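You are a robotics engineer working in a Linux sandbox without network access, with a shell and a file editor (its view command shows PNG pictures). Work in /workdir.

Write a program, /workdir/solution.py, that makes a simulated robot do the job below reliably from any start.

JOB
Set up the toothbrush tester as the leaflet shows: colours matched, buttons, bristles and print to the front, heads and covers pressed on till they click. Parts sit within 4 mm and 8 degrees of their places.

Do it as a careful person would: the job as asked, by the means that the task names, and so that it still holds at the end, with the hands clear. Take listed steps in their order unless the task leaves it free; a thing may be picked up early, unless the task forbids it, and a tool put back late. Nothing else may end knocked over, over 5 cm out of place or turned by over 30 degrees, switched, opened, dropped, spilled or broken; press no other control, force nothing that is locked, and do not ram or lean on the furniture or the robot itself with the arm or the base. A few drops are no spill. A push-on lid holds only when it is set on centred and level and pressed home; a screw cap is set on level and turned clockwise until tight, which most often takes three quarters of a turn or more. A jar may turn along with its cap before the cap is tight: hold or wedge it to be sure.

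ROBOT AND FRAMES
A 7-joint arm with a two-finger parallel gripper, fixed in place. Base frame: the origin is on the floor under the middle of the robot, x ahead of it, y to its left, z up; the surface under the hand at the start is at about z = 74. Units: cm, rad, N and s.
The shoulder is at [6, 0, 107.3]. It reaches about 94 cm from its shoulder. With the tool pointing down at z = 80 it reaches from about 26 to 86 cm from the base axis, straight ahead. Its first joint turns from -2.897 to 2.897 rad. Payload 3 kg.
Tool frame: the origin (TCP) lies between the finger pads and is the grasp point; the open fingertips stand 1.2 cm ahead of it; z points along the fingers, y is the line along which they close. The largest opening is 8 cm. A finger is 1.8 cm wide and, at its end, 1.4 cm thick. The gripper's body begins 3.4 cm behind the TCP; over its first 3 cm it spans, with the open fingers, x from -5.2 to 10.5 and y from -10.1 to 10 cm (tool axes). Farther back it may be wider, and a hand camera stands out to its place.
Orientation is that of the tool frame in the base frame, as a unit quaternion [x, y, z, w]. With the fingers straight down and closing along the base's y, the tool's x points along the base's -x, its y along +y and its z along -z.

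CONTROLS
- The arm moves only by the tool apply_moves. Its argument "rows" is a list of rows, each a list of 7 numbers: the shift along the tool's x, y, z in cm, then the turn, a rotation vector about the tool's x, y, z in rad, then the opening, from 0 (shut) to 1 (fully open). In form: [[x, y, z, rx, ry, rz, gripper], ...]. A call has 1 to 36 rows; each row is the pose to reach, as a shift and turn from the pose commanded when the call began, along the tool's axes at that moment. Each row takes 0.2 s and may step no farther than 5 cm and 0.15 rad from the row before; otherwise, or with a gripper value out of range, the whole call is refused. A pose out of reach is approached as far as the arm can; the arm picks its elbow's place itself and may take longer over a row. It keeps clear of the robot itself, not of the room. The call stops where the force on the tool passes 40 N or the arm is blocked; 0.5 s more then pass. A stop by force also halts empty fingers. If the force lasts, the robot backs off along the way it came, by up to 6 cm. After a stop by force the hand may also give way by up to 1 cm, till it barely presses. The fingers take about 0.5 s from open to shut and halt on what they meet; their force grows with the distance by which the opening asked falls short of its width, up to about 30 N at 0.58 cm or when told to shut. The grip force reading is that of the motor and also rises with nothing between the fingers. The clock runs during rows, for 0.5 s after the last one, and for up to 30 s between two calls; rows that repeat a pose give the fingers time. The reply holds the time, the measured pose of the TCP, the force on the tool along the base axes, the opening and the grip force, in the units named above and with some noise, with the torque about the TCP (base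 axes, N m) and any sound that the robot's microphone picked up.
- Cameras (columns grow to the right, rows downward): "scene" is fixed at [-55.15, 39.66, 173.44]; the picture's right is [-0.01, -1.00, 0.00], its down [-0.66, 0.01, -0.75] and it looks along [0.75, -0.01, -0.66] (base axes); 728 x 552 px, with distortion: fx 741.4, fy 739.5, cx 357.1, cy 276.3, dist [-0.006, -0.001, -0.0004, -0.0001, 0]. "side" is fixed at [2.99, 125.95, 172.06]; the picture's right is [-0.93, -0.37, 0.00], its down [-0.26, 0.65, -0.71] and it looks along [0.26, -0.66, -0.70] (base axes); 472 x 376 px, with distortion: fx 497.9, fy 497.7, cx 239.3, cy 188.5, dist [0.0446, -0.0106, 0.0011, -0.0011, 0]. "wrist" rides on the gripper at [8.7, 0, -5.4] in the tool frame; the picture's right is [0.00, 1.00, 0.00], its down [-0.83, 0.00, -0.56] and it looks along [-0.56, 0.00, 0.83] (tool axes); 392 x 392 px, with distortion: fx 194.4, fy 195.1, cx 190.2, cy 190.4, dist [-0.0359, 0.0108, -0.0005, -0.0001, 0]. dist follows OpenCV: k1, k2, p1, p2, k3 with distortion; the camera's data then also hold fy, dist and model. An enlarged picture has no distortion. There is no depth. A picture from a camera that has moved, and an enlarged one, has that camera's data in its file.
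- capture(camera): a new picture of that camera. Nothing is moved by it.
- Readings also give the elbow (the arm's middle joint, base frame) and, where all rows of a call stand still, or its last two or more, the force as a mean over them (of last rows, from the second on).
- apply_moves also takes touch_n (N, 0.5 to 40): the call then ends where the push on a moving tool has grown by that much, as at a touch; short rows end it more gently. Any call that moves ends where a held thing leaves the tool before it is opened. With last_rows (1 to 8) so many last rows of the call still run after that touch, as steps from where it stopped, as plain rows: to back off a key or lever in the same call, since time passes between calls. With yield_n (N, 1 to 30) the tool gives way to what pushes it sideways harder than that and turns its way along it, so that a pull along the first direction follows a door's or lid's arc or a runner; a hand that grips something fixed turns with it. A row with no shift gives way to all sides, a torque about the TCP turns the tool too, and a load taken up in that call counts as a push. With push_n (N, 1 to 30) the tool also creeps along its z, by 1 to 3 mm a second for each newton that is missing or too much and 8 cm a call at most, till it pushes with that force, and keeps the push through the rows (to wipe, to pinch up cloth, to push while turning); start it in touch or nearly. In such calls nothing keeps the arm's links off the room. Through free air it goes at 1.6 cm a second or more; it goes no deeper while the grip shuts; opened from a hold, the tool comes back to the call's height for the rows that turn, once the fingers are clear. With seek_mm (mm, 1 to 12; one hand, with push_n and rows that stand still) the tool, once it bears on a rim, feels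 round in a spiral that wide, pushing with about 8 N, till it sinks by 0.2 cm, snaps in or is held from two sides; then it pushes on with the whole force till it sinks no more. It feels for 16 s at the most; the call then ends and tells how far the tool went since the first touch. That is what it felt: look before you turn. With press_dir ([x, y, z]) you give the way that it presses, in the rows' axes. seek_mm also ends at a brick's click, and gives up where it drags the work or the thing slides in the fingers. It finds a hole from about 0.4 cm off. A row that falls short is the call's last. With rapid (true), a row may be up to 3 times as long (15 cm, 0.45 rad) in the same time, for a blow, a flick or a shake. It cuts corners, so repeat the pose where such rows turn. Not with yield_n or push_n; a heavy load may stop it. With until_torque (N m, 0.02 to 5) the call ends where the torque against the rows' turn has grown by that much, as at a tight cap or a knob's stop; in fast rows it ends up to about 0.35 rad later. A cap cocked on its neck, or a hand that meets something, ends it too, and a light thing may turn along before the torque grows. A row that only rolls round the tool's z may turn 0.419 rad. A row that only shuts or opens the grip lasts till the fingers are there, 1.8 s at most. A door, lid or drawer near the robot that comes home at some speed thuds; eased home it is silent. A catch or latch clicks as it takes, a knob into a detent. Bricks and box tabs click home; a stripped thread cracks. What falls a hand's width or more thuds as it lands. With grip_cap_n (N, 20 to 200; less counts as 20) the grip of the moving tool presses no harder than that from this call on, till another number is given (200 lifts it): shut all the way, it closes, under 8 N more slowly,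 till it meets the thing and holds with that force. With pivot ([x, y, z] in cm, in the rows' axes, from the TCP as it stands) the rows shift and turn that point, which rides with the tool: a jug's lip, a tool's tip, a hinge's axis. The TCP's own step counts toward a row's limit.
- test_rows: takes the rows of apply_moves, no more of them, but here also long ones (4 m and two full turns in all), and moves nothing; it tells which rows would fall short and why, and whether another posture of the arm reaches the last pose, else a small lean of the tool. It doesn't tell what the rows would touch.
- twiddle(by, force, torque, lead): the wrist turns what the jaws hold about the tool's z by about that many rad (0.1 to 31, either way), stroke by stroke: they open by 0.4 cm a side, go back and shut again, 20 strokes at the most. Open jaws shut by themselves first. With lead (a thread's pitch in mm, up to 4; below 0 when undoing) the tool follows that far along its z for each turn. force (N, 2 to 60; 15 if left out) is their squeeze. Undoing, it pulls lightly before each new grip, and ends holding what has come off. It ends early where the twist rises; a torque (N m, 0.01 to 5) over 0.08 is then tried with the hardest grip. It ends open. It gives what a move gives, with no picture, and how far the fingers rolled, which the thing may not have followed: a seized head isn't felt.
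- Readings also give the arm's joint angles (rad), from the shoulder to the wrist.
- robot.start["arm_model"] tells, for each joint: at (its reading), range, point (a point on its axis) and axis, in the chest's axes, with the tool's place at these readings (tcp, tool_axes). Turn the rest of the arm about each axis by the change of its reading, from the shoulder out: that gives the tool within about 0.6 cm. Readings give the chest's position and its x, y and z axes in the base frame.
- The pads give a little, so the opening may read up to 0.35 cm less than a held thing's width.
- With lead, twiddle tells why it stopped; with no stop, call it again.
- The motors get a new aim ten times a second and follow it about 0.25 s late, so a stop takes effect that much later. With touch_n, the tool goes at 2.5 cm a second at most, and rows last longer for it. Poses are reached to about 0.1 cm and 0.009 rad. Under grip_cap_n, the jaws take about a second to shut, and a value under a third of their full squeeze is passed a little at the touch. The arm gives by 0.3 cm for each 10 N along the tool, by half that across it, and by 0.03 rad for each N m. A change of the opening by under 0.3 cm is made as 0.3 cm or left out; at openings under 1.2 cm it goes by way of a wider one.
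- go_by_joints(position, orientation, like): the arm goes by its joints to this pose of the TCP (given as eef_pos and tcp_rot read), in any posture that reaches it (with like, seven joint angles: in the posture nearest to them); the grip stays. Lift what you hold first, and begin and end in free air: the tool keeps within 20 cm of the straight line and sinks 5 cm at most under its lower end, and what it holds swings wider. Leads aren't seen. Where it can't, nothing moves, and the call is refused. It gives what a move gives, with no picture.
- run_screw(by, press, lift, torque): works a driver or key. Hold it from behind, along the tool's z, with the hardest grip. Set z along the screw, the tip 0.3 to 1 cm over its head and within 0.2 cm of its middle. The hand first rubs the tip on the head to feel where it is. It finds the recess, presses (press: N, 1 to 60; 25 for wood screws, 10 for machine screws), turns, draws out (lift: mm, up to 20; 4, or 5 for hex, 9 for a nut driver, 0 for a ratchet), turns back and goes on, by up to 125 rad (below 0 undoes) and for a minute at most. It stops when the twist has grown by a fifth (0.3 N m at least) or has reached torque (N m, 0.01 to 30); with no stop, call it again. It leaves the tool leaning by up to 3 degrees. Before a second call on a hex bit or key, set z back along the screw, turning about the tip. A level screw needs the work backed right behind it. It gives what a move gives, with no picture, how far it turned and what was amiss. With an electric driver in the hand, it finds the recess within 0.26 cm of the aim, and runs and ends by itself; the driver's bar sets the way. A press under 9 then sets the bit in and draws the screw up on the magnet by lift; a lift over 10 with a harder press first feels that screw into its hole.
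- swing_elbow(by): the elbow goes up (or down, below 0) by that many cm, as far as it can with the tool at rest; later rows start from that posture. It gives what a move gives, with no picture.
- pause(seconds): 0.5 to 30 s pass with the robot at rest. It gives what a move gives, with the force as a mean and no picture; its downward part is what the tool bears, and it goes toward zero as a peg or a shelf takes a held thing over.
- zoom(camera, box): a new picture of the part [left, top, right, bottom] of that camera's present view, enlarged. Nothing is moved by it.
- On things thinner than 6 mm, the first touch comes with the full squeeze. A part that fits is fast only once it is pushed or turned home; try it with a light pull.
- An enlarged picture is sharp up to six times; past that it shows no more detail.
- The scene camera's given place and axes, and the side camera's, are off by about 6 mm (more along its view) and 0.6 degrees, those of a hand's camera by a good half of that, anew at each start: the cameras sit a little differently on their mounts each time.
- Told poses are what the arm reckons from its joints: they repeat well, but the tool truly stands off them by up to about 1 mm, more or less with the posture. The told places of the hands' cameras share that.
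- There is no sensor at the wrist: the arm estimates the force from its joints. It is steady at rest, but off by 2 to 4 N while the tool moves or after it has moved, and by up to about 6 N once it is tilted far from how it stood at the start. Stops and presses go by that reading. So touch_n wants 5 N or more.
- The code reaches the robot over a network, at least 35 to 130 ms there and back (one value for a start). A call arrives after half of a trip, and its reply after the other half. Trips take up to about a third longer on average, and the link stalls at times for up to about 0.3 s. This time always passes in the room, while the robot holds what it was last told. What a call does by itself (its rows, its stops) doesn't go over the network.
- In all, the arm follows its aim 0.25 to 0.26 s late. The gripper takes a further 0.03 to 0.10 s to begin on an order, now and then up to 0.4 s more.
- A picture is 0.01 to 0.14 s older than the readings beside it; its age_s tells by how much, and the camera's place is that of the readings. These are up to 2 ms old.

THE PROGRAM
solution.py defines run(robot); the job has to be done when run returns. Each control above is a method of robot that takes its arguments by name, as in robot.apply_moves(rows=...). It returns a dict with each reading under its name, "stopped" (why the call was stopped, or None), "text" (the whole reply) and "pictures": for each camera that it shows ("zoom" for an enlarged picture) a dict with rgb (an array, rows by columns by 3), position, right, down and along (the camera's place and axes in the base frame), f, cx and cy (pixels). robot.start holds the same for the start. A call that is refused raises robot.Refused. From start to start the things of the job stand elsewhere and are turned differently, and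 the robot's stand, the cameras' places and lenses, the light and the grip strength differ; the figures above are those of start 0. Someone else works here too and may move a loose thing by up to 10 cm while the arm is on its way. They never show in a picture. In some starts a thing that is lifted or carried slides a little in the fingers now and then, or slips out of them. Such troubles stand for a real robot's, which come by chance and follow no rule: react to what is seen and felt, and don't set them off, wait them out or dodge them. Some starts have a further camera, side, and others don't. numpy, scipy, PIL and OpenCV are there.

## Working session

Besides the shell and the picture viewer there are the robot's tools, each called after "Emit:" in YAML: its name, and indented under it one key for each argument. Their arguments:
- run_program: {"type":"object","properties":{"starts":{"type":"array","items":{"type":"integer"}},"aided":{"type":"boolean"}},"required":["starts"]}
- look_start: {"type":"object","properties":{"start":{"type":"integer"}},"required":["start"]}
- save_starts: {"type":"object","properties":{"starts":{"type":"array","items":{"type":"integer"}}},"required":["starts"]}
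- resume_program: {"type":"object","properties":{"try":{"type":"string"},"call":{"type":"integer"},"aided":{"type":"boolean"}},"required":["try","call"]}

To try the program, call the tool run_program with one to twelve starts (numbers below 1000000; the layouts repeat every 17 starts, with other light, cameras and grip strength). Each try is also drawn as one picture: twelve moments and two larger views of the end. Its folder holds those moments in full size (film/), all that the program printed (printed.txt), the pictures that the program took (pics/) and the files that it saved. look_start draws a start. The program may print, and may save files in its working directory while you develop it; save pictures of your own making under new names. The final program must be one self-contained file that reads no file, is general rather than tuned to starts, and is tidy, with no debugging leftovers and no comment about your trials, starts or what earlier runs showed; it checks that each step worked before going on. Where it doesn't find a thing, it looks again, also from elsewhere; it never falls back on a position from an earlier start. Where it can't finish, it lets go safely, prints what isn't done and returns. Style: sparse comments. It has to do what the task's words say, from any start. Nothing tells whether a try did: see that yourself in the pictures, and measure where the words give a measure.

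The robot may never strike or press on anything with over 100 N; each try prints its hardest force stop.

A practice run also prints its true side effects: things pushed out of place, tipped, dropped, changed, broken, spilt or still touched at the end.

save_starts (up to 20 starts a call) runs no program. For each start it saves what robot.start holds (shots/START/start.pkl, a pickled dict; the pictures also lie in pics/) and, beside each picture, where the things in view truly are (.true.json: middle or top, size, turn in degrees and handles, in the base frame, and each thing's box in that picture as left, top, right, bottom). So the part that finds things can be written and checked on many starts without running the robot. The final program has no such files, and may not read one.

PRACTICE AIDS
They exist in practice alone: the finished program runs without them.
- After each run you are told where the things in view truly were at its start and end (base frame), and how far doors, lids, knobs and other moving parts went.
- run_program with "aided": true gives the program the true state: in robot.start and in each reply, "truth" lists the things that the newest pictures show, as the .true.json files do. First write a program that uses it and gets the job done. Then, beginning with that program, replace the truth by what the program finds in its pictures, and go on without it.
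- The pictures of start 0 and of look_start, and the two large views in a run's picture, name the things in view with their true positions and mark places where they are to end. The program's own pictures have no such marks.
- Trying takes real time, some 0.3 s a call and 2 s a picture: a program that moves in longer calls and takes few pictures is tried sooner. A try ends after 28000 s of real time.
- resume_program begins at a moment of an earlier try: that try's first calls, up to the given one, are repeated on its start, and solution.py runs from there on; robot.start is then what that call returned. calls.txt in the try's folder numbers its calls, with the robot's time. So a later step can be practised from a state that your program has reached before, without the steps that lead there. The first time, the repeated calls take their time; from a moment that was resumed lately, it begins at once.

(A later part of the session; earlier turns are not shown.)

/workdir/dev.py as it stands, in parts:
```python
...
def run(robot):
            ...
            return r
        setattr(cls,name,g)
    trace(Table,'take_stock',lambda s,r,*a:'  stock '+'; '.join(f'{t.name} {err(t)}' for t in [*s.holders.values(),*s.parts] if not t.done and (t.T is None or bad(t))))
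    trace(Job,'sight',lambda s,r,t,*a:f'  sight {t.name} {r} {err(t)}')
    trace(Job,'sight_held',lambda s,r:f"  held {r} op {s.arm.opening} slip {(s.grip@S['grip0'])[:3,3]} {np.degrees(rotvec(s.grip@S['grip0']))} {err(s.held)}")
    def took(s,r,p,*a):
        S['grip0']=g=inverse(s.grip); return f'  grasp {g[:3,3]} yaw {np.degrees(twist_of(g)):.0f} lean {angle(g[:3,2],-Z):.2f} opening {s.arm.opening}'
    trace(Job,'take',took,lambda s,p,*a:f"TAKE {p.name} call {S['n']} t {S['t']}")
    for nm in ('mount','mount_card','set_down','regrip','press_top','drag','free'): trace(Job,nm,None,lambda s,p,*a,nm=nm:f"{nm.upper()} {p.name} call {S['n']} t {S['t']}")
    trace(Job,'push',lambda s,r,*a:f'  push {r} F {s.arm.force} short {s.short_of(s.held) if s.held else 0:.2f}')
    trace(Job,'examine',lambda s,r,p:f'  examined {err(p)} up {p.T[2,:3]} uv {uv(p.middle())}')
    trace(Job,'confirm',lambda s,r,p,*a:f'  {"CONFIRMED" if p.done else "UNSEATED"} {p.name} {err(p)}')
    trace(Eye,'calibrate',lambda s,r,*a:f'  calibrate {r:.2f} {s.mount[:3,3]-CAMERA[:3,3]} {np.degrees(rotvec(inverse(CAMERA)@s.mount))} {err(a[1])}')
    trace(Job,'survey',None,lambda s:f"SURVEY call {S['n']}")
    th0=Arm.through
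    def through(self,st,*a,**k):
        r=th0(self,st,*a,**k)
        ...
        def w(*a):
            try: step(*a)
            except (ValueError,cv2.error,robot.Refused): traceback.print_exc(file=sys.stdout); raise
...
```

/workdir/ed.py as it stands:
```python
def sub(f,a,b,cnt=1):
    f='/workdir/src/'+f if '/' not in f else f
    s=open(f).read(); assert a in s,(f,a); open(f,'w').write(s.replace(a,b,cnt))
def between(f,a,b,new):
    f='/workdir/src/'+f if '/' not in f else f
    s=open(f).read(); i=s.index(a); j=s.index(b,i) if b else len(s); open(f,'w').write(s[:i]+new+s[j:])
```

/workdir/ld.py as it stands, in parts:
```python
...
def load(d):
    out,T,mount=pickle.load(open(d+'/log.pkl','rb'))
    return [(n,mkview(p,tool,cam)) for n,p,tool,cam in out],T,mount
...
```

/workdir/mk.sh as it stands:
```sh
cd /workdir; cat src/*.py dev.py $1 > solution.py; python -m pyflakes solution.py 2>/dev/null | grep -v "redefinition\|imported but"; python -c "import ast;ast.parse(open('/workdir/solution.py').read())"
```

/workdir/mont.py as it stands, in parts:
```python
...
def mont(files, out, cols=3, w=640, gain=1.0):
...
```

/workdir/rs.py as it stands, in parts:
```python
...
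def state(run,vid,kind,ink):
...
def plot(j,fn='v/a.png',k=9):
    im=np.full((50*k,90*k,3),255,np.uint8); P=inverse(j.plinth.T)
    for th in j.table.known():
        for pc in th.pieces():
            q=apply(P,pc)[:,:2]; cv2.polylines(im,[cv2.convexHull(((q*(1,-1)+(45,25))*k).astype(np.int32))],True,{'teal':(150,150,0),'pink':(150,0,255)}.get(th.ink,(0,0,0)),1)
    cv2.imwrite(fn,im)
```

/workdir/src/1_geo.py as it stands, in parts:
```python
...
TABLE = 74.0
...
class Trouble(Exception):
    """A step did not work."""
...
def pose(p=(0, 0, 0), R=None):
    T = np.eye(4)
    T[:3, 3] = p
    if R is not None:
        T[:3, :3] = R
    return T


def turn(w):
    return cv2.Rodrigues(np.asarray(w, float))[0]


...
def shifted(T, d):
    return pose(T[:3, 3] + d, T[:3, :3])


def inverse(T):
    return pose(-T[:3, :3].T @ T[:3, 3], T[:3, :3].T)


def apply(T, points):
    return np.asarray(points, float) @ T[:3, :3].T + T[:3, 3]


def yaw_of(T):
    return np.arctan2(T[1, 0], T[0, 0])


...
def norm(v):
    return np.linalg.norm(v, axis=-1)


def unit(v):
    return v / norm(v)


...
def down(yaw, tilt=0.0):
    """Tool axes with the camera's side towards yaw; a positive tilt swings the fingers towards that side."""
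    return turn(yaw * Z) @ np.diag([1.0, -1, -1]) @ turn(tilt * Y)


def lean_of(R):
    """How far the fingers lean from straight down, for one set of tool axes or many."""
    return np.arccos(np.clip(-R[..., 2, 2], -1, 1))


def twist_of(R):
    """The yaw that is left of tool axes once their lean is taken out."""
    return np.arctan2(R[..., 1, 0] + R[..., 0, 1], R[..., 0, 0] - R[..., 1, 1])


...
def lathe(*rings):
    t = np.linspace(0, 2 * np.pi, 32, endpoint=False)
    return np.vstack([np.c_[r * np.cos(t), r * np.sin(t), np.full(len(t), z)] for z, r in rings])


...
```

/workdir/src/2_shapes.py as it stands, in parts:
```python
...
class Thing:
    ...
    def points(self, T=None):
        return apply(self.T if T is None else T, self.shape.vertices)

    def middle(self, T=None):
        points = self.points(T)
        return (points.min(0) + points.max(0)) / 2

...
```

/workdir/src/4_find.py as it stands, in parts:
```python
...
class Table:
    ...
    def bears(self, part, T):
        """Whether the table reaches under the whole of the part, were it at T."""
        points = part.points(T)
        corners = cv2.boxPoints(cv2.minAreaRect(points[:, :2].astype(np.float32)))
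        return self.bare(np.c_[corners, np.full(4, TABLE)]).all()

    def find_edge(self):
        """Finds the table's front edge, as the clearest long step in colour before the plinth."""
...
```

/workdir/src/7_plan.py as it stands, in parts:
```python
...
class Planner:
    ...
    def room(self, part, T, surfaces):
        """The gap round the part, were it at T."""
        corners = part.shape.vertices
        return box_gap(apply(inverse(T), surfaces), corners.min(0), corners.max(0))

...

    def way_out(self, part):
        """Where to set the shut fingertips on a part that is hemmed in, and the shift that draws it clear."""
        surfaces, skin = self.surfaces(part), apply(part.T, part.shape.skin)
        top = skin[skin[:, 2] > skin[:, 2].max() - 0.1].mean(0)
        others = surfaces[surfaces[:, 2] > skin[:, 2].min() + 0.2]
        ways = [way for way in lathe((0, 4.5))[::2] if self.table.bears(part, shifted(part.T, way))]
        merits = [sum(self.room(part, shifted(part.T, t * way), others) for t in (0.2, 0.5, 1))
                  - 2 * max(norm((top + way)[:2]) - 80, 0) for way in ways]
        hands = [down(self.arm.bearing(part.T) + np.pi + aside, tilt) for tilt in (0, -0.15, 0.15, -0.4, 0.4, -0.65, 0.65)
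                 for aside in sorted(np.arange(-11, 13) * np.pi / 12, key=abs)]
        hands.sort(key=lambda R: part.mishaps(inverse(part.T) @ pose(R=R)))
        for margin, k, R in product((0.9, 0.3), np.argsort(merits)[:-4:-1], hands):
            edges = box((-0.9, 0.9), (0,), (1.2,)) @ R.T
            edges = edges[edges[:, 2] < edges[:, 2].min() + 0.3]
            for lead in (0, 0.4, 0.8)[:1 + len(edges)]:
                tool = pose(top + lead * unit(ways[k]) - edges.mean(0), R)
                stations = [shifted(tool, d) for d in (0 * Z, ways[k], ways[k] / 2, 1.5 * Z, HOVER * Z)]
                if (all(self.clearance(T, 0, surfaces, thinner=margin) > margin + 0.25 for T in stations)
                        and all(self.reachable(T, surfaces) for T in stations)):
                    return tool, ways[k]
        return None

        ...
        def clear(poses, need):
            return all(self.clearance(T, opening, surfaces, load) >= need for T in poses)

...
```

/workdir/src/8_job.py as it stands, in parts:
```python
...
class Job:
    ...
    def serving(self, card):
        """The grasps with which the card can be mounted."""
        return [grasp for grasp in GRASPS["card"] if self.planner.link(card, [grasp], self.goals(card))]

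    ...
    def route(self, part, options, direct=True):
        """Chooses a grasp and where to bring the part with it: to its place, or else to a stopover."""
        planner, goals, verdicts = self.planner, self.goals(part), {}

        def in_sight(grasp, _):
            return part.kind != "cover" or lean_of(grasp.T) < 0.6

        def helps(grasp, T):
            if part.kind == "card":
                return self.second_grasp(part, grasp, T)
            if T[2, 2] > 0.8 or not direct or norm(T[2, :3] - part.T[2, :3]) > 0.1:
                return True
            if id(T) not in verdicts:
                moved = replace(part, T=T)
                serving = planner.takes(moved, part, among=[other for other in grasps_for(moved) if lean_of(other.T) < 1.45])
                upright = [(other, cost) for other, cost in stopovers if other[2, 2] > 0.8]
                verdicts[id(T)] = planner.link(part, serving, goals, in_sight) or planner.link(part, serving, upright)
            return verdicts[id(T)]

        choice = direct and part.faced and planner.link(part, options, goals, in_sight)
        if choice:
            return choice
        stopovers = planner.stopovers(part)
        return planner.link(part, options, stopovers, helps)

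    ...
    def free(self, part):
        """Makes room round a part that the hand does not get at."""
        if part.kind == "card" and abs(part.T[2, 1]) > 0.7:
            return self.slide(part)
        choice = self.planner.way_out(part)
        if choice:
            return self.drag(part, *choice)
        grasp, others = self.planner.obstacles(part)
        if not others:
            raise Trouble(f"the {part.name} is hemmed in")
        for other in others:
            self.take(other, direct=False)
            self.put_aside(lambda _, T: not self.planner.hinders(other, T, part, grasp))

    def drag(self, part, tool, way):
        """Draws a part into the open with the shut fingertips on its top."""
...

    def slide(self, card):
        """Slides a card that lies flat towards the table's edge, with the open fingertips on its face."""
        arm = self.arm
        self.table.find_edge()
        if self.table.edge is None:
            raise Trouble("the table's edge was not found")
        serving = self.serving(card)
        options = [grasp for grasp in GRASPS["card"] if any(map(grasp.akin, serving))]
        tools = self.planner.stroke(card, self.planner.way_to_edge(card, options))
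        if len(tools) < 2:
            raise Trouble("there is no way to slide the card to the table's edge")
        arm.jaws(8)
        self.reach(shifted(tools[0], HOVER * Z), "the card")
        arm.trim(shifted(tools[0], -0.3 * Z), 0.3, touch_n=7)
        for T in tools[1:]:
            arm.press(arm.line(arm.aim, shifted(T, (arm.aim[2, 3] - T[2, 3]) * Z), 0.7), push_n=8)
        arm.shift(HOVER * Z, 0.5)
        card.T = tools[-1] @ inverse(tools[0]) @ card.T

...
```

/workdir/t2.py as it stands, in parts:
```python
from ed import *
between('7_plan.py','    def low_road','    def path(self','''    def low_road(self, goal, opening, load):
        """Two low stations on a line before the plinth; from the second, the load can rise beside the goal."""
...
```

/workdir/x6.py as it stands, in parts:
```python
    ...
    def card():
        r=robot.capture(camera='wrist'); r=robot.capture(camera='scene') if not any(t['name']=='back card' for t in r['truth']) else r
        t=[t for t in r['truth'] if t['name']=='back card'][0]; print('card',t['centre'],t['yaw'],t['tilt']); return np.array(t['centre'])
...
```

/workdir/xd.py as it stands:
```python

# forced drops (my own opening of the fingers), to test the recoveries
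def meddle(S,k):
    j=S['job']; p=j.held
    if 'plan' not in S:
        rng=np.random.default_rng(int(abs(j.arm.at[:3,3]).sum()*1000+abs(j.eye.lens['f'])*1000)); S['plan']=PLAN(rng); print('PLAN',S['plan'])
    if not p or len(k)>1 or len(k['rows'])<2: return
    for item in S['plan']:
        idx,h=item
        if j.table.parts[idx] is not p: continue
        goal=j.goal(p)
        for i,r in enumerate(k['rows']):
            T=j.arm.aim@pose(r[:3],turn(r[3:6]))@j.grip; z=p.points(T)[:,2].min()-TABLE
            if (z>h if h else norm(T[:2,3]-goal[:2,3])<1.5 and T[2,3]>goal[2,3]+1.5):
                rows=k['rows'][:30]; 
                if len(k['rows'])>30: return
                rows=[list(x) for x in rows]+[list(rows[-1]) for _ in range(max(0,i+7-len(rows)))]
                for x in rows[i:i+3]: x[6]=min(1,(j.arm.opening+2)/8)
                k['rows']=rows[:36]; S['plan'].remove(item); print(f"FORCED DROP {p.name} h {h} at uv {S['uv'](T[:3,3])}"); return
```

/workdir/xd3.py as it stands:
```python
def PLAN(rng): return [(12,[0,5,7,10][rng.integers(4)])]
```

```bash
cd /workdir; for s in 252 256 257; do echo "== $s"; sed -n '/FREE card/,$p' runs/027_start$s/out.txt | grep -v "^  held True\|push_n\|!! back card" | cut -c1-170 | head -40; done; grep -c "card slipped" runs/02[0-5]*/out.txt | grep -v ":0"
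```

```text
== 252
FREE card call 442 t 743.5
   [447] {'touch_n': 7} uv [-39.3 -16.3   1.6] F [-0.4, 0.5, 0.8] op 7.99 in row 22: TOUCH 
  examined err [-0.02  0.01  0.07] yaw -0.4 tilt 89.7/90 up [-0.  1.  0.] uv [-40.1 -19.6   0.2] share 1.00 v123
FREE card call 459 t 779.6
   [464] {'touch_n': 7} uv [-40.2 -19.6   1.6] F [-0.3, 0.1, 1.1] op 7.99 in row 23: TOUCH 
  examined err [-0.02  0.06  0.01] yaw 0.4 tilt 89.8/90 up [-0.  1.  0.] uv [-40.1 -19.6   0.1] share 1.00 v126
FREE card call 475 t 812.3
   [480] {'touch_n': 7} uv [-40.2 -19.6   1.6] F [0.8, 2.0, 1.1] op 7.99 in row 22: TOUCH 
  examined err [-0.04  0.1   0.04] yaw 0.0 tilt 89.8/90 up [-0.  1.  0.] uv [-40.  -19.6   0.2] share 1.00 v129
FREE card call 491 t 844.7
   [496] {'touch_n': 7} uv [-40.1 -19.6   1.6] F [-0.8, 1.7, 2.9] op 7.99 in row 22: TOUCH 
  examined err [ 0.01  0.09 -0.  ] yaw -0.1 tilt 89.8/90 up [-0.  1.  0.] uv [-40.  -19.6   0.1] share 1.00 v132
FREE card call 507 t 877.1
   [512] {'touch_n': 7} uv [-40.  -19.5   1.6] F [1.2, 0.6, 1.1] op 7.99 in row 23: TOUCH 
  examined err [-0.07  0.06  0.01] yaw 0.6 tilt 89.8/90 up [-0.  1.  0.] uv [-40.1 -19.6   0.1] share 1.00 v135
the hand does not get at the card
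SURVEY call 523
  stock  share 1.00 v140
TAKE card call 544 t 939.1
  examined err [-0.08  0.06  0.03] yaw 0.6 tilt 89.7/90 up [-0.  1.  0.] uv [-40.1 -19.6   0.2] share 1.00 v143
FREE card call 555 t 965.0
   [560] {'touch_n': 7} uv [-40.1 -19.6   1.6] F [1.1, 0.1, 1.2] op 7.99 in row 23: TOUCH 
  examined err [-0.06  0.06  0.04] yaw 0.2 tilt 89.7/90 up [-0.    1.    0.01] uv [-40.  -19.6   0.2] share 1.00 v146
  grasp [ 9.06 -0.   13.03] yaw 180 lean 0.00 opening 0.29 share 1.00 v146
  held False op 0.29 slip [ 0.    0.04 -0.  ] [ 0.04  0.01 -0.58] err [-0.04  0.08 -0.05] yaw 0.2 tilt 89.3/89 share 0.87 v147
SET_DOWN card call 580 t 1022.2
there is no way to set the card down
SURVEY call 580
  stock  share 1.00 v152
  held False op 0.29 slip [ 0.   -0.01  0.  ] [-0.07  0.   -0.11] err [ 0.02 -0.02  0.12] yaw 0.2 tilt 11.7/11 share 0.81 v153
SET_DOWN card call 604 t 1071.5
  held False op 0.29 slip [0.   0.02 0.  ] [-0.45  0.01 -0.25] err [-0.    0.02  0.07] yaw 0.2 tilt 0.4/1 share 0.78 v154
   [611] {'touch_n': 7} uv [-45.4  -2.6  13.1] F [0.7, 0.1, 1.6] op 0.29 in row 17: TOUCH 
REGRIP card call 611 t 1091.5
  held False op 0.29 slip [0.01 0.   0.03] [ 0.   -0.   -0.09] err [-0.    0.08  0.  ] yaw -0.2 tilt 0.6/0 share 0.81 v155
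MOUNT_CARD card call 616 t 1100.5
  sight plinth True err [-0.05  0.02  0.11] yaw 0.1 tilt 0.0/0 share 0.96 v157
  sight plinth True err [-0.06  0.04  0.14] yaw 0.0 tilt 0.0/0 share 0.89 v159
   [633] {'touch_n': 7} uv [ 9.2  4.6 14.3] F [2.1, 2.6, 0.8] op 0.29 in row 12: TOUCH 
  CONFIRMED card err [ 0.    0.02 -0.02] yaw 0.2 tilt 2.3/2 share 0.97 v162
== 256
FREE card call 491 t 840.2
   [496] {'touch_n': 7} uv [-24.4 -10.3   1.6] F [3.4, -0.6, 2.3] op 8.02 in row 22: TOUCH 
  examined err [-0.03  0.01  0.08] yaw 0.3 tilt 90.4/90 up [-0.   -1.   -0.01] uv [-24.  -18.6   0.2] share 1.00 v140
FREE card call 511 t 884.5
   [516] {'touch_n': 7} uv [-24.  -18.6   1.6] F [2.4, -0.5, 4.9] op 8.02 in row 22: TOUCH 
  examined err [-0.04 -0.06  0.09] yaw -0.4 tilt 90.4/90 up [-0.   -1.   -0.01] uv [-24.  -19.5   0.2] share 1.00 v143
  limbs gap 39.3 dev 1.8 q [ 1.84  1.08  0.32  1.78 -1.37  1.92 -1.81]
  grasp [-9.02  0.   12.96] yaw 0 lean 0.97 opening 0.3 share 1.00 v143
MOUNT_CARD card call 534 t 958.4
  sight plinth True err [-0.07  0.01  0.12] yaw 0.1 tilt 0.0/0 share 0.91 v146
  sight plinth True err [-0.06  0.03  0.12] yaw 0.1 tilt 0.0/0 share 0.90 v148
   [549] {'touch_n': 7} uv [-9.3  4.7 14.2] F [-0.3, 1.7, 1.7] op 0.3 in row 11: TOUCH 
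  CONFIRMED card err [-0.01  0.01 -0.03] yaw 0.1 tilt 2.2/2 share 1.00 v151
the tester is set up
END calls 559 t 1012.6 done 13
== 257
FREE card call 484 t 830.8
   [489] {'touch_n': 7} uv [-25.6  12.    1.5] F [-1.0, -2.8, 2.3] op 7.97 in row 22: TOUCH 
  examined err [-0.02 -0.03  0.1 ] yaw -0.4 tilt 90.6/90 up [ 0.   -1.   -0.01] uv [-47.8 -17.9   0.1] share 1.00 v136
FREE card call 520 t 894.3
   [525] {'touch_n': 7} uv [-47.9 -17.9   1.5] F [-0.9, -0.8, 2.2] op 7.95 in row 23: TOUCH 
  examined err [-0.09  0.04  0.11] yaw -0.3 tilt 90.6/90 up [ 0.   -1.   -0.01] uv [-48.1 -18.8   0.2] share 1.00 v139
  limbs gap 28.9 dev 2.8 q [ 1.87  1.5   0.77  1.2  -1.8   2.33 -2.08]
  grasp [-8.96  0.   12.97] yaw 0 lean 1.08 opening 0.3 share 1.00 v139
MOUNT_CARD card call 542 t 962.5
  sight plinth True err [-0.    0.07  0.11] yaw 0.2 tilt 0.0/0 share 0.99 v142
  sight plinth True err [0.01 0.08 0.13] yaw 0.1 tilt 0.0/0 share 0.95 v144
   [560] {'touch_n': 7} uv [-9.2  4.6 14.2] F [-1.5, -0.6, 1.7] op 0.3 in row 12: TOUCH 
  CONFIRMED card err [0.03 0.1  0.01] yaw 0.1 tilt 0.7/1 share 0.96 v147
the tester is set up
END calls 572 t 1025.5 done 13
runs/023_start205/out.txt:1
runs/025_start247/out.txt:1
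```

```bash
cd /workdir; cat > /tmp/e.py <<'EOF'
from ed import *
between('7_plan.py','''    def way_out(self, part):''','''        hands = [down(''','''    def ways_apart(self, part):
        """The top of a small part, and the shifts that give it the most room."""
        surfaces, skin = self.surfaces(part), apply(part.T, part.shape.skin)
        top = skin[skin[:, 2] > skin[:, 2].max() - 0.1].mean(0)
        others = surfaces[surfaces[:, 2] > skin[:, 2].min() + 0.2]

        def merit(way):
            return (sum(self.room(part, shifted(part.T, t * way), others) for t in (0.2, 0.5, 1))
                    - 2 * max(norm((top + way)[:2]) - 80, 0))

        ways = [way for way in lathe((0, 4.5))[::2] if self.table.bears(part, shifted(part.T, way))]
        return top, sorted(ways, key=merit, reverse=True)[:3]

    def ways_off(self, card):
        """The middle of a card that rests on other things, and the shifts that best bring it down on the table."""
        top, surfaces, heights = card.middle() + 0.15 * Z, self.surfaces(card), card.points()[:, 2]
        surfaces, axes = surfaces[surfaces[:, 2] < heights.max()], turn(yaw_of(card.T) * Z)

        def under(way):
            return (abs((surfaces - top - way) @ axes[:, :2]) < (10.6, 7.6)).all(1)

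        def toll(way):
            swept = np.any([under(t * way) for t in np.linspace(0, 1, 6)], 0) & ~under(0)
            inset = apply(inverse(self.table.edge), top + way)[1]
            return (swept @ np.where(surfaces[:, 2] > heights.min(), 1, 0.05) + under(way).sum() + norm(way)
                    + inset + 30 * max(8 - inset, norm((top + way)[:2]) - 80, 0))

        ways = lathe(*[(TABLE + 0.5 - top[2], distance) for distance in range(4, 23, 3)])[::2]
        return top, sorted(ways, key=toll)[:5]

    def way_out(self, part):
        """Where to set the shut fingertips on a part that is hemmed in, and the shift that draws it clear."""
        surfaces = self.surfaces(part)
        top, ways = self.ways_off(part) if part.kind == "card" else self.ways_apart(part)
''')
sub('7_plan.py','''        for margin, k, R in product((0.9, 0.3), np.argsort(merits)[:-4:-1], hands):''','''        for margin, way, R in product((0.9, 0.3), ways, hands):''')
sub('7_plan.py','lead * unit(ways[k])','lead * unit(way)')
sub('7_plan.py','(0 * Z, ways[k], ways[k] / 2,','(0 * Z, way, way * (0.5, 0.5, 0),')
sub('7_plan.py','return tool, ways[k]','return tool, way * (1, 1, 0)')
between('8_job.py','''        if part.kind == "card" and abs(part.T[2, 1]) > 0.7:''','''        if choice:
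            return self.drag''','''        if part.kind == "card" and abs(part.T[2, 1]) > 0.7:
            self.shift_card(part)
            raise Trouble("the card had to be slid, and wants a new look")
        choice = part.kind != "card" and self.planner.way_out(part)
''')
between('8_job.py','''    def slide(self, card):''','''        serving = self.serving(card)''','''    def shift_card(self, card):
        """Moves a lying card on: off what it rests on, or else to the table's edge."""
        self.table.find_edge()
        if self.table.edge is None:
            raise Trouble("the table's edge was not found")
        if card.middle()[2] < TABLE + 0.6:
            self.slide(card)
        elif choice := self.planner.way_out(card):
            self.drag(card, *choice)
        else:
            raise Trouble("the card is hemmed in")
        card.lost = card.T

    def slide(self, card):
        """Slides a card that lies flat towards the table's edge, with the open fingertips on its face."""
        arm = self.arm
''')
EOF
python /tmp/e.py; sed -i 's/        arm = self.arm\n        serving = self.serving(card)//' src/8_job.py; grep -n -A8 "def slide" src/8_job.py
cat > t.py <<'EOF'
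from rs import *
for run,vid in (('runs/027_start251',112),('runs/027_start253',132),('runs/027_start255',114)):
    j,p=state(run,vid,'card','sky'); P=j.plinth.T; j.table.edge=P@pose(-23.6*Y)
    top,ways=j.planner.ways_off(p); print(apply(inverse(P),top),[(w@P[:3,:3]).round() for w in ways])
    t0=time.time(); c=j.planner.way_out(p); print(c and (np.degrees(twist_of(c[0])-yaw_of(P)),lean_of(c[0]),c[1]@P[:3,:3]),time.time()-t0)
    plot(j,f'v/p{vid}.png',7)
mont([f'v/p{v}.png' for v in (112,132,114)],'v/a.png',3,630)
EOF
python t.py
```

```text
305:    def slide(self, card):
306-        """Slides a card that lies flat towards the table's edge, with the open fingertips on its face."""
307-        arm = self.arm
308-        serving = self.serving(card)
309-        options = [grasp for grasp in GRASPS["card"] if any(map(grasp.akin, serving))]
310-        tools = self.planner.stroke(card, self.planner.way_to_edge(card, options))
311-        if len(tools) < 2:
312-            raise Trouble("there is no way to slide the card to the table's edge")
313-        arm.jaws(8)
[23.802  0.076  3.159] [array([ 16., -16.,  -3.]), array([ -0., -16.,  -3.]), array([20., -8., -3.]), array([  7., -18.,  -3.]), array([ 13., -13.,  -3.])]
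(np.float64(-25.6979618149252), np.float64(0.1500000000000003), array([ 15.519, -15.593,   0.   ])) 1.307570219039917
[29.865 -4.121  2.762] [array([ 11., -11.,  -2.]), array([18., -7., -2.]), array([20., -8., -2.]), array([15., -6., -2.]), array([  5., -12.,  -2.])]
(np.float64(-115.40583637432862), np.float64(0.0), array([ 11.332, -11.295,   0.   ])) 0.1474311351776123
[-12.53   10.017   2.261] [array([-2.,  4., -2.]), array([-0.,  4., -2.]), array([-5.,  5., -2.]), array([-13.,  -0.,  -2.]), array([-9.,  4., -2.])]
(np.float64(-76.18938444854383), np.float64(0.39999999999999997), array([-1.545,  3.69 , -0.   ])) 2.046462059020996
```

View /workdir/v/a.png

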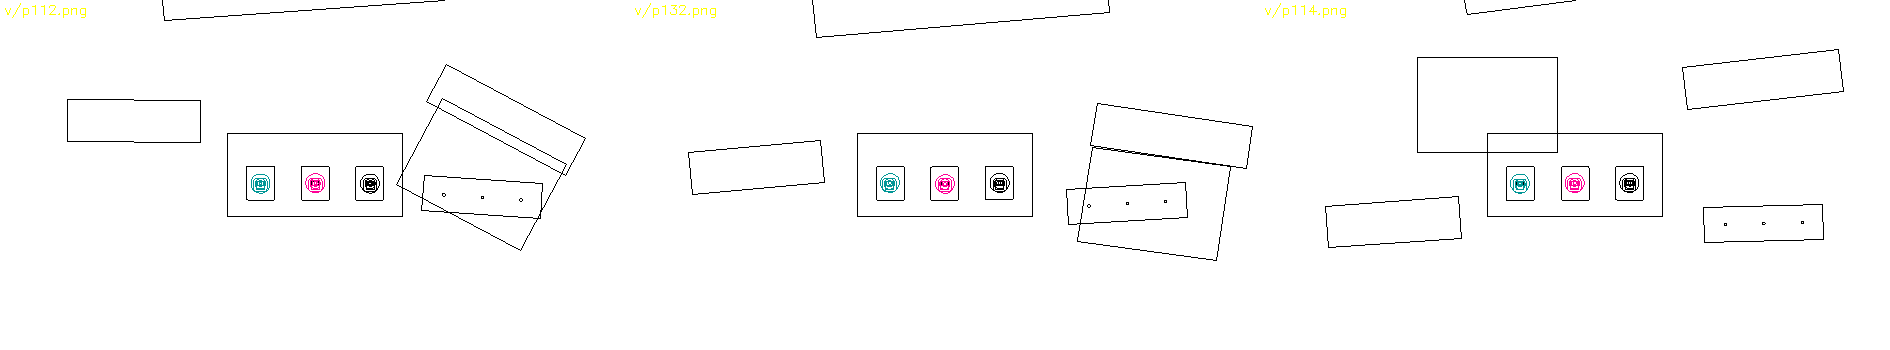

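```bash
cd /workdir; sed -i "s/'drag','free')/'drag','free','straighten','slide')/" dev.py; sh mk.sh "xd.py xd3.py"
```

```text
(no output)
```

Emit:
run_program:
  starts: [251,253,255,252,250]
  aided: true

```text
start 251: the program ran to its end; ended at 1324 s after 629 calls; force stops 0; side effects: none; picture: runs/029_start251/film.png
truly, at the start (base frame, cm): brush cradle middle [18.6, 55.4, 75.6], turned -180.0 degrees; teal toothbrush handle middle [41.3, 63.8, 82.0], turned -45.0 degrees; brush cradle middle [18.2, 65.6, 75.6], turned -47.0 degrees; pink toothbrush handle middle [45.7, 59.4, 82.0], turned -45.0 degrees; brush cradle middle [56.9, 53.8, 75.6], turned -109.0 degrees; black toothbrush handle middle [36.9, 68.2, 82.0], turned -45.0 degrees; back card middle [81.7, 27.2, 81.4], turned -73.0 degrees; teal brush head middle [72.4, 16.8, 78.7], turned -49.0 degrees; teal head cover middle [54.0, 12.2, 75.0], turned -79.0 degrees; pink brush head middle [65.1, 25.0, 78.7], turned -49.0 degrees; pink head cover middle [64.2, 2.7, 75.0], turned -16.0 degrees; black brush head middle [68.7, 20.9, 78.7], turned -49.0 degrees; black head cover middle [56.2, 24.3, 75.0], turned -25.0 degrees; tester plinth middle [54.1, 40.0, 75.5], turned -45.0 degrees; head holder middle [68.8, 21.0, 75.3], turned -49.0 degrees
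truly, at the end (base frame, cm): brush cradle middle [58.8, 33.6, 77.9], turned 135.0 degrees; teal toothbrush handle middle [47.7, 44.7, 85.9], turned -45.0 degrees; brush cradle middle [53.2, 39.2, 77.9], turned 135.0 degrees; pink toothbrush handle middle [53.3, 39.2, 85.9], turned -45.0 degrees; brush cradle middle [47.7, 44.7, 77.9], turned 135.0 degrees; black toothbrush handle middle [58.8, 33.6, 85.9], turned -45.0 degrees; back card middle [86.2, 28.4, 75.8], turned -73.0 degrees; teal brush head middle [47.6, 44.6, 95.0], turned -45.0 degrees; teal head cover middle [47.5, 44.5, 97.6], turned -135.0 degrees; pink brush head middle [53.2, 39.1, 95.0], turned -45.0 degrees; pink head cover middle [53.1, 39.0, 97.6], turned 45.0 degrees; black brush head middle [58.7, 33.6, 95.0], turned -45.0 degrees; black head cover middle [58.6, 33.4, 97.6], turned -45.0 degrees; head holder middle [68.8, 21.0, 75.3], turned -49.0 degrees

start 253: the program ran to its end; ended at 1196 s after 636 calls; force stops 0; side effects: none; picture: runs/029_start253/film.png
truly, at the start (base frame, cm): brush cradle middle [19.3, 59.6, 75.6], turned -54.0 degrees; teal toothbrush handle middle [28.8, 66.9, 82.0], turned -40.0 degrees; brush cradle middle [38.4, 69.6, 75.6], turned 24.0 degrees; pink toothbrush handle middle [33.6, 63.0, 82.0], turned -40.0 degrees; brush cradle middle [26.1, 48.5, 75.6], turned 124.0 degrees; black toothbrush handle middle [24.1, 70.9, 82.0], turned -40.0 degrees; back card middle [73.9, 28.1, 81.4], turned -54.0 degrees; teal brush head middle [66.6, 22.0, 78.7], turned -42.0 degrees; teal head cover middle [53.1, 18.6, 75.0], turned 141.0 degrees; pink brush head middle [58.4, 29.3, 78.7], turned -42.0 degrees; pink head cover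 middle [70.6, 17.6, 75.0], turned -30.0 degrees; black brush head middle [62.5, 25.7, 78.7], turned -42.0 degrees; black head cover middle [48.3, 19.5, 75.0], turned -69.0 degrees
truly, at the end (base frame, cm): brush cradle middle [51.7, 40.7, 77.9], turned -45.0 degrees; teal toothbrush handle middle [40.7, 51.7, 85.9], turned -45.0 degrees; brush cradle middle [46.2, 46.2, 77.9], turned -45.0 degrees; pink toothbrush handle middle [46.2, 46.1, 85.9], turned -42.0 degrees; brush cradle middle [40.7, 51.7, 77.9], turned -45.0 degrees; black toothbrush handle middle [51.7, 40.7, 85.9], turned -45.0 degrees; back card middle [50.1, 50.1, 82.2], turned -45.0 degrees; teal brush head middle [40.6, 51.6, 95.0], turned -41.0 degrees; teal head cover middle [40.5, 51.4, 97.6], turned -41.0 degrees; pink brush head middle [46.1, 46.1, 95.0], turned -45.0 degrees; pink head cover middle [46.0, 45.9, 97.7], turned -46.0 degrees; black brush head middle [51.6, 40.7, 95.0], turned -45.0 degrees; black head cover middle [51.5, 40.5, 97.6], turned -46.0 degrees; tester plinth middle [47.0, 47.0, 75.5], turned -45.0 degrees; leaflet middle [70.0, 66.7, 87.3], turned -40.0 degrees; handle holder middle [28.8, 66.9, 75.7], turned -40.0 degrees

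start 255: the program ran to its end; ended at 983 s after 535 calls; force stops 0; side effects: none; picture: runs/029_start255/film.png
truly, at the start (base frame, cm): brush cradle middle [19.9, 72.7, 75.6], turned 100.0 degrees; teal toothbrush handle middle [16.9, 53.7, 82.0], turned -41.0 degrees; brush cradle middle [27.2, 28.5, 75.6], turned -135.0 degrees; pink toothbrush handle middle [21.6, 49.6, 82.0], turned -41.0 degrees; brush cradle middle [14.1, 39.4, 75.6], turned -120.0 degrees; black toothbrush handle middle [12.2, 57.8, 82.0], turned -41.0 degrees; back card middle [68.6, 30.7, 81.4], turned -39.0 degrees; teal brush head middle [58.0, 12.2, 78.7], turned -44.0 degrees; teal head cover middle [49.8, 9.8, 75.0], turned 73.0 degrees; pink brush head middle [50.0, 19.8, 78.7], turned -44.0 degrees; pink head cover middle [62.7, 8.4, 75.0], turned -60.0 degrees; black brush head middle [54.0, 16.0, 78.7], turned -44.0 degrees; black head cover middle [36.6, 16.0, 75.0], turned -72.0 degrees; tester plinth middle [39.9, 40.0, 75.5], turned -45.0 degrees; handle holder middle [16.9, 53.7, 75.7], turned -41.0 degrees; head holder middle [54.1, 16.1, 75.3], turned -44.0 degrees
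truly, at the end (base frame, cm): brush cradle middle [39.1, 39.2, 77.9], turned -45.0 degrees; teal toothbrush handle middle [33.6, 44.7, 85.9], turned -45.0 degrees; brush cradle middle [33.6, 44.7, 77.9], turned -45.0 degrees; pink toothbrush handle middle [39.1, 39.2, 85.9], turned -45.0 degrees; brush cradle middle [44.7, 33.6, 77.9], turned 135.0 degrees; black toothbrush handle middle [44.7, 33.6, 85.9], turned -45.0 degrees; back card middle [43.3, 43.4, 82.2], turned -45.0 degrees; teal brush head middle [33.5, 44.6, 95.0], turned -45.0 degrees; teal head cover middle [33.4, 44.5, 97.6], turned 45.0 degrees; pink brush head middle [39.0, 39.1, 95.0], turned -45.0 degrees; pink head cover middle [38.9, 39.0, 97.6], turned 44.0 degrees; black brush head middle [44.6, 33.6, 95.0], turned -45.0 degrees; black head cover middle [44.5, 33.4, 97.6], turned -45.0 degrees; tester plinth middle [39.9, 40.0, 75.5], turned -45.0 degrees; leaflet middle [67.7, 61.5, 87.3], turned -37.0 degrees; poster holder middle [68.6, 30.7, 75.3], turned -39.0 degrees

start 252: the program ran to its end; ended at 1064 s after 584 calls; force stops 1, the hardest at 40 N; side effects: none; picture: runs/029_start252/film.png
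truly, at the start (base frame, cm): brush cradle middle [38.2, -11.8, 75.6], turned -19.0 degrees; teal toothbrush handle middle [48.2, -26.5, 82.0], turned -171.0 degrees; brush cradle middle [40.2, -50.4, 75.6], turned -151.0 degrees; pink toothbrush handle middle [42.1, -27.4, 82.0], turned -171.0 degrees; brush cradle middle [48.3, -45.6, 75.6], turned -121.0 degrees; black toothbrush handle middle [54.3, -25.5, 82.0], turned -171.0 degrees; back card middle [16.1, -66.5, 81.4], turned -126.0 degrees; teal brush head middle [1.8, -60.2, 78.7], turned -150.0 degrees; teal head cover middle [-0.2, -51.4, 75.0], turned -169.0 degrees; pink brush head middle [11.3, -54.8, 78.7], turned -150.0 degrees; pink head cover middle [-1.3, -67.2, 75.0], turned -145.0 degrees; black brush head middle [6.6, -57.5, 78.7], turned -150.0 degrees; black head cover middle [10.3, -37.7, 75.0], turned -126.0 degrees; handle holder middle [48.2, -26.5, 75.7], turned -171.0 degrees; tester plinth middle [29.4, -43.5, 75.5], turned -135.0 degrees
truly, at the end (base frame, cm): brush cradle middle [23.0, -48.1, 77.9], turned -135.0 degrees; teal toothbrush handle middle [34.1, -37.1, 85.9], turned -135.0 degrees; brush cradle middle [28.5, -42.7, 77.9], turned -135.0 degrees; pink toothbrush handle middle [28.5, -42.7, 85.9], turned -135.0 degrees; brush cradle middle [34.1, -37.1, 77.9], turned -135.0 degrees; black toothbrush handle middle [23.0, -48.1, 85.9], turned -135.0 degrees; back card middle [32.8, -46.9, 82.2], turned -135.0 degrees; teal brush head middle [34.0, -37.0, 95.0], turned -135.0 degrees; teal head cover middle [33.9, -36.9, 97.6], turned -45.0 degrees; pink brush head middle [28.4, -42.6, 95.0], turned -135.0 degrees; pink head cover middle [28.2, -42.5, 97.6], turned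 135.0 degrees; black brush head middle [22.9, -48.0, 95.0], turned -135.0 degrees; black head cover middle [22.8, -47.9, 97.6], turned -45.0 degrees; tester plinth middle [29.4, -43.5, 75.5], turned -135.0 degrees; leaflet middle [46.0, -74.5, 87.3], turned -125.0 degrees; poster holder middle [16.1, -66.5, 75.3], turned -126.0 degrees

start 250: the program ran to its end; ended at 1247 s after 672 calls; force stops 0; side effects: none; picture: runs/029_start250/film.png
truly, at the start (base frame, cm): brush cradle middle [8.6, 60.2, 75.6], turned -11.0 degrees; teal toothbrush handle middle [24.8, 52.4, 82.0], turned -34.0 degrees; brush cradle middle [22.6, 41.5, 75.6], turned -147.0 degrees; pink toothbrush handle middle [30.0, 48.9, 82.0], turned -34.0 degrees; brush cradle middle [33.7, 22.7, 75.6], turned 13.0 degrees; black toothbrush handle middle [19.7, 55.8, 82.0], turned -34.0 degrees; back card middle [72.0, 18.5, 81.4], turned -33.0 degrees; teal brush head middle [64.4, 7.9, 78.7], turned -56.0 degrees; teal head cover middle [53.4, 5.5, 75.0], turned -33.0 degrees; pink brush head middle [58.3, 17.0, 78.7], turned -56.0 degrees; pink head cover middle [45.2, 10.1, 75.0], turned -9.0 degrees; black brush head middle [61.4, 12.5, 78.7], turned -56.0 degrees; black head cover middle [52.4, 22.3, 75.0], turned -22.0 degrees; head holder middle [61.4, 12.5, 75.3], turned -56.0 degrees
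truly, at the end (base frame, cm): brush cradle middle [48.1, 30.1, 77.9], turned -45.0 degrees; teal toothbrush handle middle [37.1, 41.1, 85.9], turned -45.0 degrees; brush cradle middle [37.1, 41.1, 77.9], turned -45.0 degrees; pink toothbrush handle middle [42.6, 35.5, 85.9], turned -46.0 degrees; brush cradle middle [42.6, 35.6, 77.9], turned -45.0 degrees; black toothbrush handle middle [48.1, 30.1, 85.9], turned -45.0 degrees; back card middle [71.5, 36.2, 74.1], turned 13.0 degrees; teal brush head middle [37.0, 41.1, 95.0], turned -45.0 degrees; teal head cover middle [36.9, 40.9, 97.6], turned -45.0 degrees; pink brush head middle [42.6, 35.5, 95.0], turned -46.0 degrees; pink head cover middle [42.4, 35.3, 97.6], turned 44.0 degrees; black brush head middle [48.0, 30.0, 95.0], turned -45.0 degrees; black head cover middle [47.9, 29.9, 97.6], turned 135.0 degrees; head holder middle [61.5, 12.5, 75.3], turned -56.0 degrees; poster holder middle [72.0, 18.5, 75.3], turned -33.0 degrees
```

```bash
cd /workdir; for s in 251 253 255 252 250; do echo "== $s"; sed -n '/FORCED DROP card/,$p' runs/029_start$s/out.txt | grep -v "^  held True\|push_n\|!! back card\|TOUCH\|^  stock\|^SURVEY\|^TAKE\|sight plinth\|^FREE" | cut -c1-150 | awk '!s[substr($0,1,9) substr($0,60,40)]++' | head -20; done; grep -n "40 N\|passed\|blocked" runs/029_start252/out.txt | head
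```

```text
== 251
FORCED DROP card h 7 at uv [26.9  7.3  8.2]
the card slipped out
  examined err [-0.03 -0.01 -0.07] yaw 0.5 tilt 103.6/103 up [-0.   -0.97 -0.23] uv [31.  14.5  1.8] share 0.99 v115
  examined err [-0.04 -0.02 -0.02] yaw 0.5 tilt 103.6/103 up [-0.   -0.97 -0.24] uv [31.  14.5  1.9] share 0.99 v123
  examined err [-0.02  0.   -0.07] yaw 0.5 tilt 103.6/103 up [-0.   -0.97 -0.23] uv [30.9 14.5  1.8] share 0.99 v147
  examined err [-0.02  0.01 -0.08] yaw 0.5 tilt 103.6/103 up [ 0.   -0.97 -0.23] uv [30.9 14.5  1.8] share 0.99 v171
not done: card
END calls 629 t 1323.7 done 12
== 253
FORCED DROP card h 7 at uv [31.5  4.2  7. ]
the card slipped out
  examined err [0.06 0.11 0.07] yaw -0.4 tilt 89.7/90 up [0.   1.   0.01] uv [31.  -2.2  2.8] share 1.00 v141
DRAG card call 509 t 911.5
  examined err [0.08 0.03 0.12] yaw 0.3 tilt 89.5/90 up [-0.    1.    0.01] uv [ 43.3 -14.2   0.2] share 0.99 v149
SLIDE card call 545 t 995.5
  examined err [0.03 0.04 0.07] yaw 0.0 tilt 89.7/90 up [-0.  1.  0.] uv [ 46.1 -19.5   0.2] share 1.00 v157
  grasp [ 8.97  0.   12.98] yaw 180 lean 0.97 opening 0.32 share 1.00 v157
  held False op 0.32 slip [-0.02 -0.01 -0.06] [-0.    0.04 -0.36] err [ 0.01 -0.03  0.04] yaw 0.1 tilt 89.9/90 share 0.82 v158
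SET_DOWN card call 590 t 1093.8
REGRIP card call 598 t 1117.4
  limbs gap 25.3 dev 7.9 q [-0.93 -1.12  2.19  1.44  0.18  1.69 -0.87]
  held False op 0.32 slip [ 0.01  0.01 -0.01] [-0.14  0.03 -0.12] err [-0.11  0.08 -0.05] yaw 0.2 tilt 0.3/0 share 0.78 v160
MOUNT_CARD card call 603 t 1124.9
  CONFIRMED card err [0.02 0.05 0.01] yaw 0.0 tilt 2.4/2 share 0.99 v167
the tester is set up
END calls 634 t 1196.1 done 13
== 255
FORCED DROP card h 0 at uv [-0.3  4.6 28.8]
   [371] {} uv [10.3  4.5 40.5] F [-2.9, -1.1, 0.4] op 0.0  thud
the card slipped out
  examined err [0.03 0.03 0.05] yaw -0.0 tilt 104.4/104 up [ 0.   -0.97 -0.25] uv [-13.3  11.5   1.9] share 0.97 v111
DRAG card call 401 t 695.5
  examined err [ 0.1  -0.07 -0.02] yaw 0.1 tilt 90.1/90 up [ 0. -1. -0.] uv [-15.1  13.7   0.1] share 0.94 v119
SLIDE card call 438 t 780.9
  examined err [ 0.06 -0.01  0.1 ] yaw 0.1 tilt 90.4/90 up [ 0.   -1.   -0.01] uv [-45.9 -19.    0.2] share 1.00 v127
  limbs gap 30.0 dev 2.6 q [ 1.86  1.51  0.71  1.11 -1.92  2.21 -2.2 ]
  grasp [-8.98  0.   12.99] yaw 0 lean 1.20 opening 0.3 share 1.00 v127
MOUNT_CARD card call 507 t 922.3
  CONFIRMED card err [ 0.07 -0.01 -0.  ] yaw -0.1 tilt 2.2/2 share 0.98 v135
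the tester is set up
END calls 534 t 983.0 done 13
== 252
FORCED DROP card h 7 at uv [-39.   -9.   25.5]
   [380] {} uv [-30.4 -11.3  19. ] F [-0.1, 2.1, 1.0] op 0.0  thud
the card slipped out
  examined err [-0.02  0.04 -0.03] yaw -0.3 tilt 72.9/73 up [ 0.   -0.96  0.29] uv [-26.5  -8.3   2.2] share 0.92 v114
DRAG card call 409 t 688.6
  examined err [-0.03 -0.    0.08] yaw 0.5 tilt 90.2/90 up [ 0. -1. -0.] uv [-26.6 -11.2   0.2] share 0.99 v122
SLIDE card call 446 t 762.6
  examined err [-0.01 -0.01 -0.05] yaw -0.0 tilt 87.9/90 up [ 0.   -1.    0.04] uv [-38.  -19.5   0.1] share 0.92 v130
  examined err [-0.02  0.07 -0.05] yaw 0.3 tilt 88.1/90 up [ 0.   -1.    0.03] uv [-38.  -19.6   0.1] share 0.89 v138
  grasp [ 9.    0.   13.04] yaw 0 lean 1.19 opening 0.29 share 0.89 v138
  held False op 0.29 slip [ 0.   -0.01  0.01] [ 0.04 -0.01 -0.04] err [ 0.05  0.05 -0.02] yaw 0.2 tilt 88.0/88 share 0.80 v139
SET_DOWN card call 539 t 958.9
there is no way to set the card down
  held False op 0.29 slip [ 0.01 -0.02  0.03] [-0.04 -0.01 -0.11] err [-0.01  0.04  0.01] yaw 0.1 tilt 79.9/80 share 0.77 v144
MOUNT_CARD card call 560 t 1010.4
  held False op 0.29 slip [ 0.   -0.    0.03] [-0.61 -0.01 -0.06] err [-0.06  0.04  0.05] yaw 0.5 tilt 7.4/7 share 0.90 v145
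  CONFIRMED card err [-0.04 -0.   -0.  ] yaw 0.0 tilt 2.2/2 share 0.97 v151
the tester is set up
END calls 584 t 1064.1 done 13
== 250
FORCED DROP card h 5 at uv [32.5  7.3  5.6]
  grasp [ 9.01  0.   13.01] yaw 0 lean 0.00 opening 0.0 share 0.99 v104
the card slipped out
  examined err [-0.09 -0.11  0.04] yaw 0.2 tilt 102.9/102 up [-0.01 -0.97 -0.22] uv [31.2 15.2  1.8] share 0.99 v112
DRAG card call 390 t 656.4
  examined err [-0.04 -0.05 -0.02] yaw -0.0 tilt 102.2/102 up [-0.   -0.98 -0.21] uv [24.3 17.6  1.6] share 0.98 v120
  examined err [-0.08 -0.1   0.02] yaw -0.1 tilt 102.2/102 up [-0.   -0.98 -0.21] uv [19.8 17.4  1.6] share 0.97 v128
  examined err [-0.07 -0.04  0.1 ] yaw 0.4 tilt 90.1/90 up [-0. -1. -0.] uv [19.8 19.7  0.2] share 0.98 v136
SLIDE card call 503 t 893.6
there is no way to slide the card to the table's edge
  examined err [-0.08 -0.05  0.12] yaw 0.3 tilt 90.0/90 up [-0. -1.  0.] uv [19.8 19.7  0.2] share 0.99 v152
  examined err [-0.08 -0.06  0.08] yaw 0.3 tilt 90.1/90 up [-0. -1. -0.] uv [19.8 19.6  0.2] share 0.98 v160
not done: card
END calls 672 t 1247.4 done 12
142:   [307] {} uv [38.4 -4.9  1.6] F [0.0, 1.2, 1.9] op 1.85 in row 1: the force on the tool passed its limit at 40 N (the readings are from after the stop) 
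```

```bash
cd /workdir; sed -n 134,160p runs/029_start252/out.txt | cut -c1-200; grep -c "passed its limit" runs/02[2-9]*/out.txt | grep -v ":0"
```

```text
  held True op 1.85 slip [ 0.01 -0.01 -0.04] [-0.09  0.13  0.06] err [ 0.03 -0.05  0.08] yaw 0.4 tilt 0.4/1 share 0.99 v86
   [293] {} uv [-7.8 -1.4 24.2] F [-0.9, 0.3, 16.9] op 1.85  snap
  push True F [-0.9  0.3 16.9] short -0.06 
  sight teal cover True err [ 0.   -0.01  0.04] yaw 0.6 tilt 0.2/0 share 0.98 v87
  CONFIRMED teal cover err [ 0.   -0.01  0.04] yaw 0.6 tilt 0.2/0 share 0.98 v87
TAKE pink cover call 297 t 480.0
  sight pink cover True err [-0.01 -0.04  0.05] yaw 0.2 tilt 0.0/0 share 0.99 v88
  sight pink cover True err [0.02 0.02 0.05] yaw 0.2 tilt 0.0/0 share 1.00 v89
   [307] {} uv [38.4 -4.9  1.6] F [0.0, 1.2, 1.9] op 1.85 in row 1: the force on the tool passed its limit at 40 N (the readings are from after the stop) 
  grasp [-0.    0.02  1.57] yaw -90 lean 0.00 opening 1.86 share 1.00 v89
  held True op 1.86 slip [-0.01 -0.02 -0.01] [-0.12  0.12  0.03] err [ 0.03 -0.05  0.02] yaw -0.2 tilt 0.1/0 share 0.98 v90
MOUNT pink cover call 309 t 503.9
  held True op 1.88 slip [-0.01 -0.02 -0.01] [-0.23  0.23  0.09] err [ 0.04 -0.01 -0.02] yaw 0.1 tilt 0.3/1 share 0.98 v91
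  held True op 1.86 slip [-0.01 -0.02 -0.02] [-0.31  0.28  0.12] err [-0.02  0.    0.03] yaw 0.2 tilt 0.2/1 share 0.99 v92
  sight pink head True err [0.02 0.02 0.02] yaw 0.4 tilt 0.6/0 share 0.99 v93
   [322] {'touch_n': 11} uv [ 0.1 -1.4 24.3] F [0.5, 1.0, 3.2] op 1.86 in row 23: TOUCH 
   [326] {} uv [ 0.2 -1.3 24.2] F [-0.3, 2.4, 15.5] op 1.86  snap
  push True F [-0.3  2.4 15.5] short -0.06 
  sight pink cover True err [ 0.05 -0.    0.09] yaw 0.3 tilt 0.1/0 share 0.97 v94
  CONFIRMED pink cover err [ 0.05 -0.    0.09] yaw 0.3 tilt 0.1/0 share 0.97 v94
TAKE black cover call 330 t 539.5
  sight black cover True err [-0.01 -0.05  0.05] yaw -0.6 tilt 0.0/0 share 0.93 v95
  sight black cover True err [-0.04 -0.03  0.05] yaw -0.4 tilt 0.0/0 share 0.94 v96
  grasp [ 0.05 -0.    1.93] yaw 180 lean 0.25 opening 1.85 share 0.94 v96
  held True op 1.85 slip [ 0.02 -0.01 -0.03] [-0.   -0.06 -0.01] err [-0.05 -0.05 -0.03] yaw 0.1 tilt 0.3/0 share 1.00 v97
MOUNT black cover call 341 t 559.4
  held True op 1.85 slip [ 0.02 -0.01 -0.04] [-0.05 -0.05 -0.  ] err [0.02 0.   0.04] yaw -0.0 tilt 14.5/14 share 0.97 v98
runs/023_start215/out.txt:4
runs/029_start252/out.txt:1
```

```bash
cd /workdir; sed -n 298,310p runs/029_start252/calls.txt; python - <<'EOF'
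import pickle,numpy as np
q=pickle.load(open('runs/029_start252/q.pkl','rb'))
for n,j,p,r in q:
    if 299<=n<=310: print(n,np.round(j,2),p,np.round(r,3))
EOF
grep "passed its limit" runs/023_start215/out.txt | cut -c1-120
```

```text
298 485.1 s apply_moves
299 486.2 s go_by_joints
300 488.8 s apply_moves
301 488.9 s zoom
302 495.4 s apply_moves
303 496.9 s go_by_joints
304 497.0 s zoom
305 498.1 s apply_moves
306 501.4 s apply_moves
307 502.3 s apply_moves
308 503.9 s apply_moves
309 504.0 s zoom
310 508.3 s apply_moves
299 [-1.61  0.4  -0.09  1.59  0.04  1.15  0.05] [-1.4, -66.69, 104.2] [ 0.768  0.641  0.    -0.001]
300 [-1.64  0.71 -0.04  1.71  0.04  0.72  0.04] [-1.37, -66.68, 81.59] [ 0.767  0.641  0.    -0.001]
302 [-2.03  0.78  0.4   1.67 -0.4   0.78 -2.06] [-1.28, -67.26, 81.6] [-0.303  0.953  0.001  0.001]
303 [-1.68  0.73  0.    1.68 -0.    0.74 -2.29] [-1.35, -67.21, 81.56] [-0.303  0.953  0.003  0.   ]
305 [-1.68  0.73  0.    1.69 -0.    0.72 -2.3 ] [-1.23, -67.22, 81.16] [-0.303  0.953 -0.001  0.001]
306 [-1.68  0.85  0.    1.66  0.    0.64 -2.29] [-1.27, -67.16, 75.55] [-0.299  0.954 -0.001  0.001]
307 [-1.68  0.84  0.    1.66  0.    0.64 -2.29] [-1.27, -67.16, 75.57] [-0.299  0.954 -0.001  0.001]
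308 [-1.68  0.79  0.    1.67  0.    0.68 -2.29] [-1.28, -67.22, 78.13] [-0.299  0.954 -0.001  0.001]
310 [-1.5   0.68 -0.27  1.86  0.29  0.64 -1.16] [-5.93, -62.48, 80.34] [0.381 0.924 0.001 0.001]
   [560] {'push_n': 8} uv [17.1 -0.4  3.4] F [-0.2, -2.8, 0.6] op 0.0 in row 2: the force on the tool passed its limit a
   [577] {'push_n': 8} uv [17.2 -0.2  3.4] F [0.2, -3.8, 1.7] op 0.0 in row 2: the force on the tool passed its limit at
   [594] {} uv [17.1 -0.2  3.4] F [-1.9, -2.6, 2.1] op 0.0 in row 6: the force on the tool passed its limit at 40 N (the
   [595] {'push_n': 8} uv [17.2 -2.3  3.4] F [-1.1, -3.6, 1.7] op 0.0 in row 10: the force on the tool passed its limit 
```

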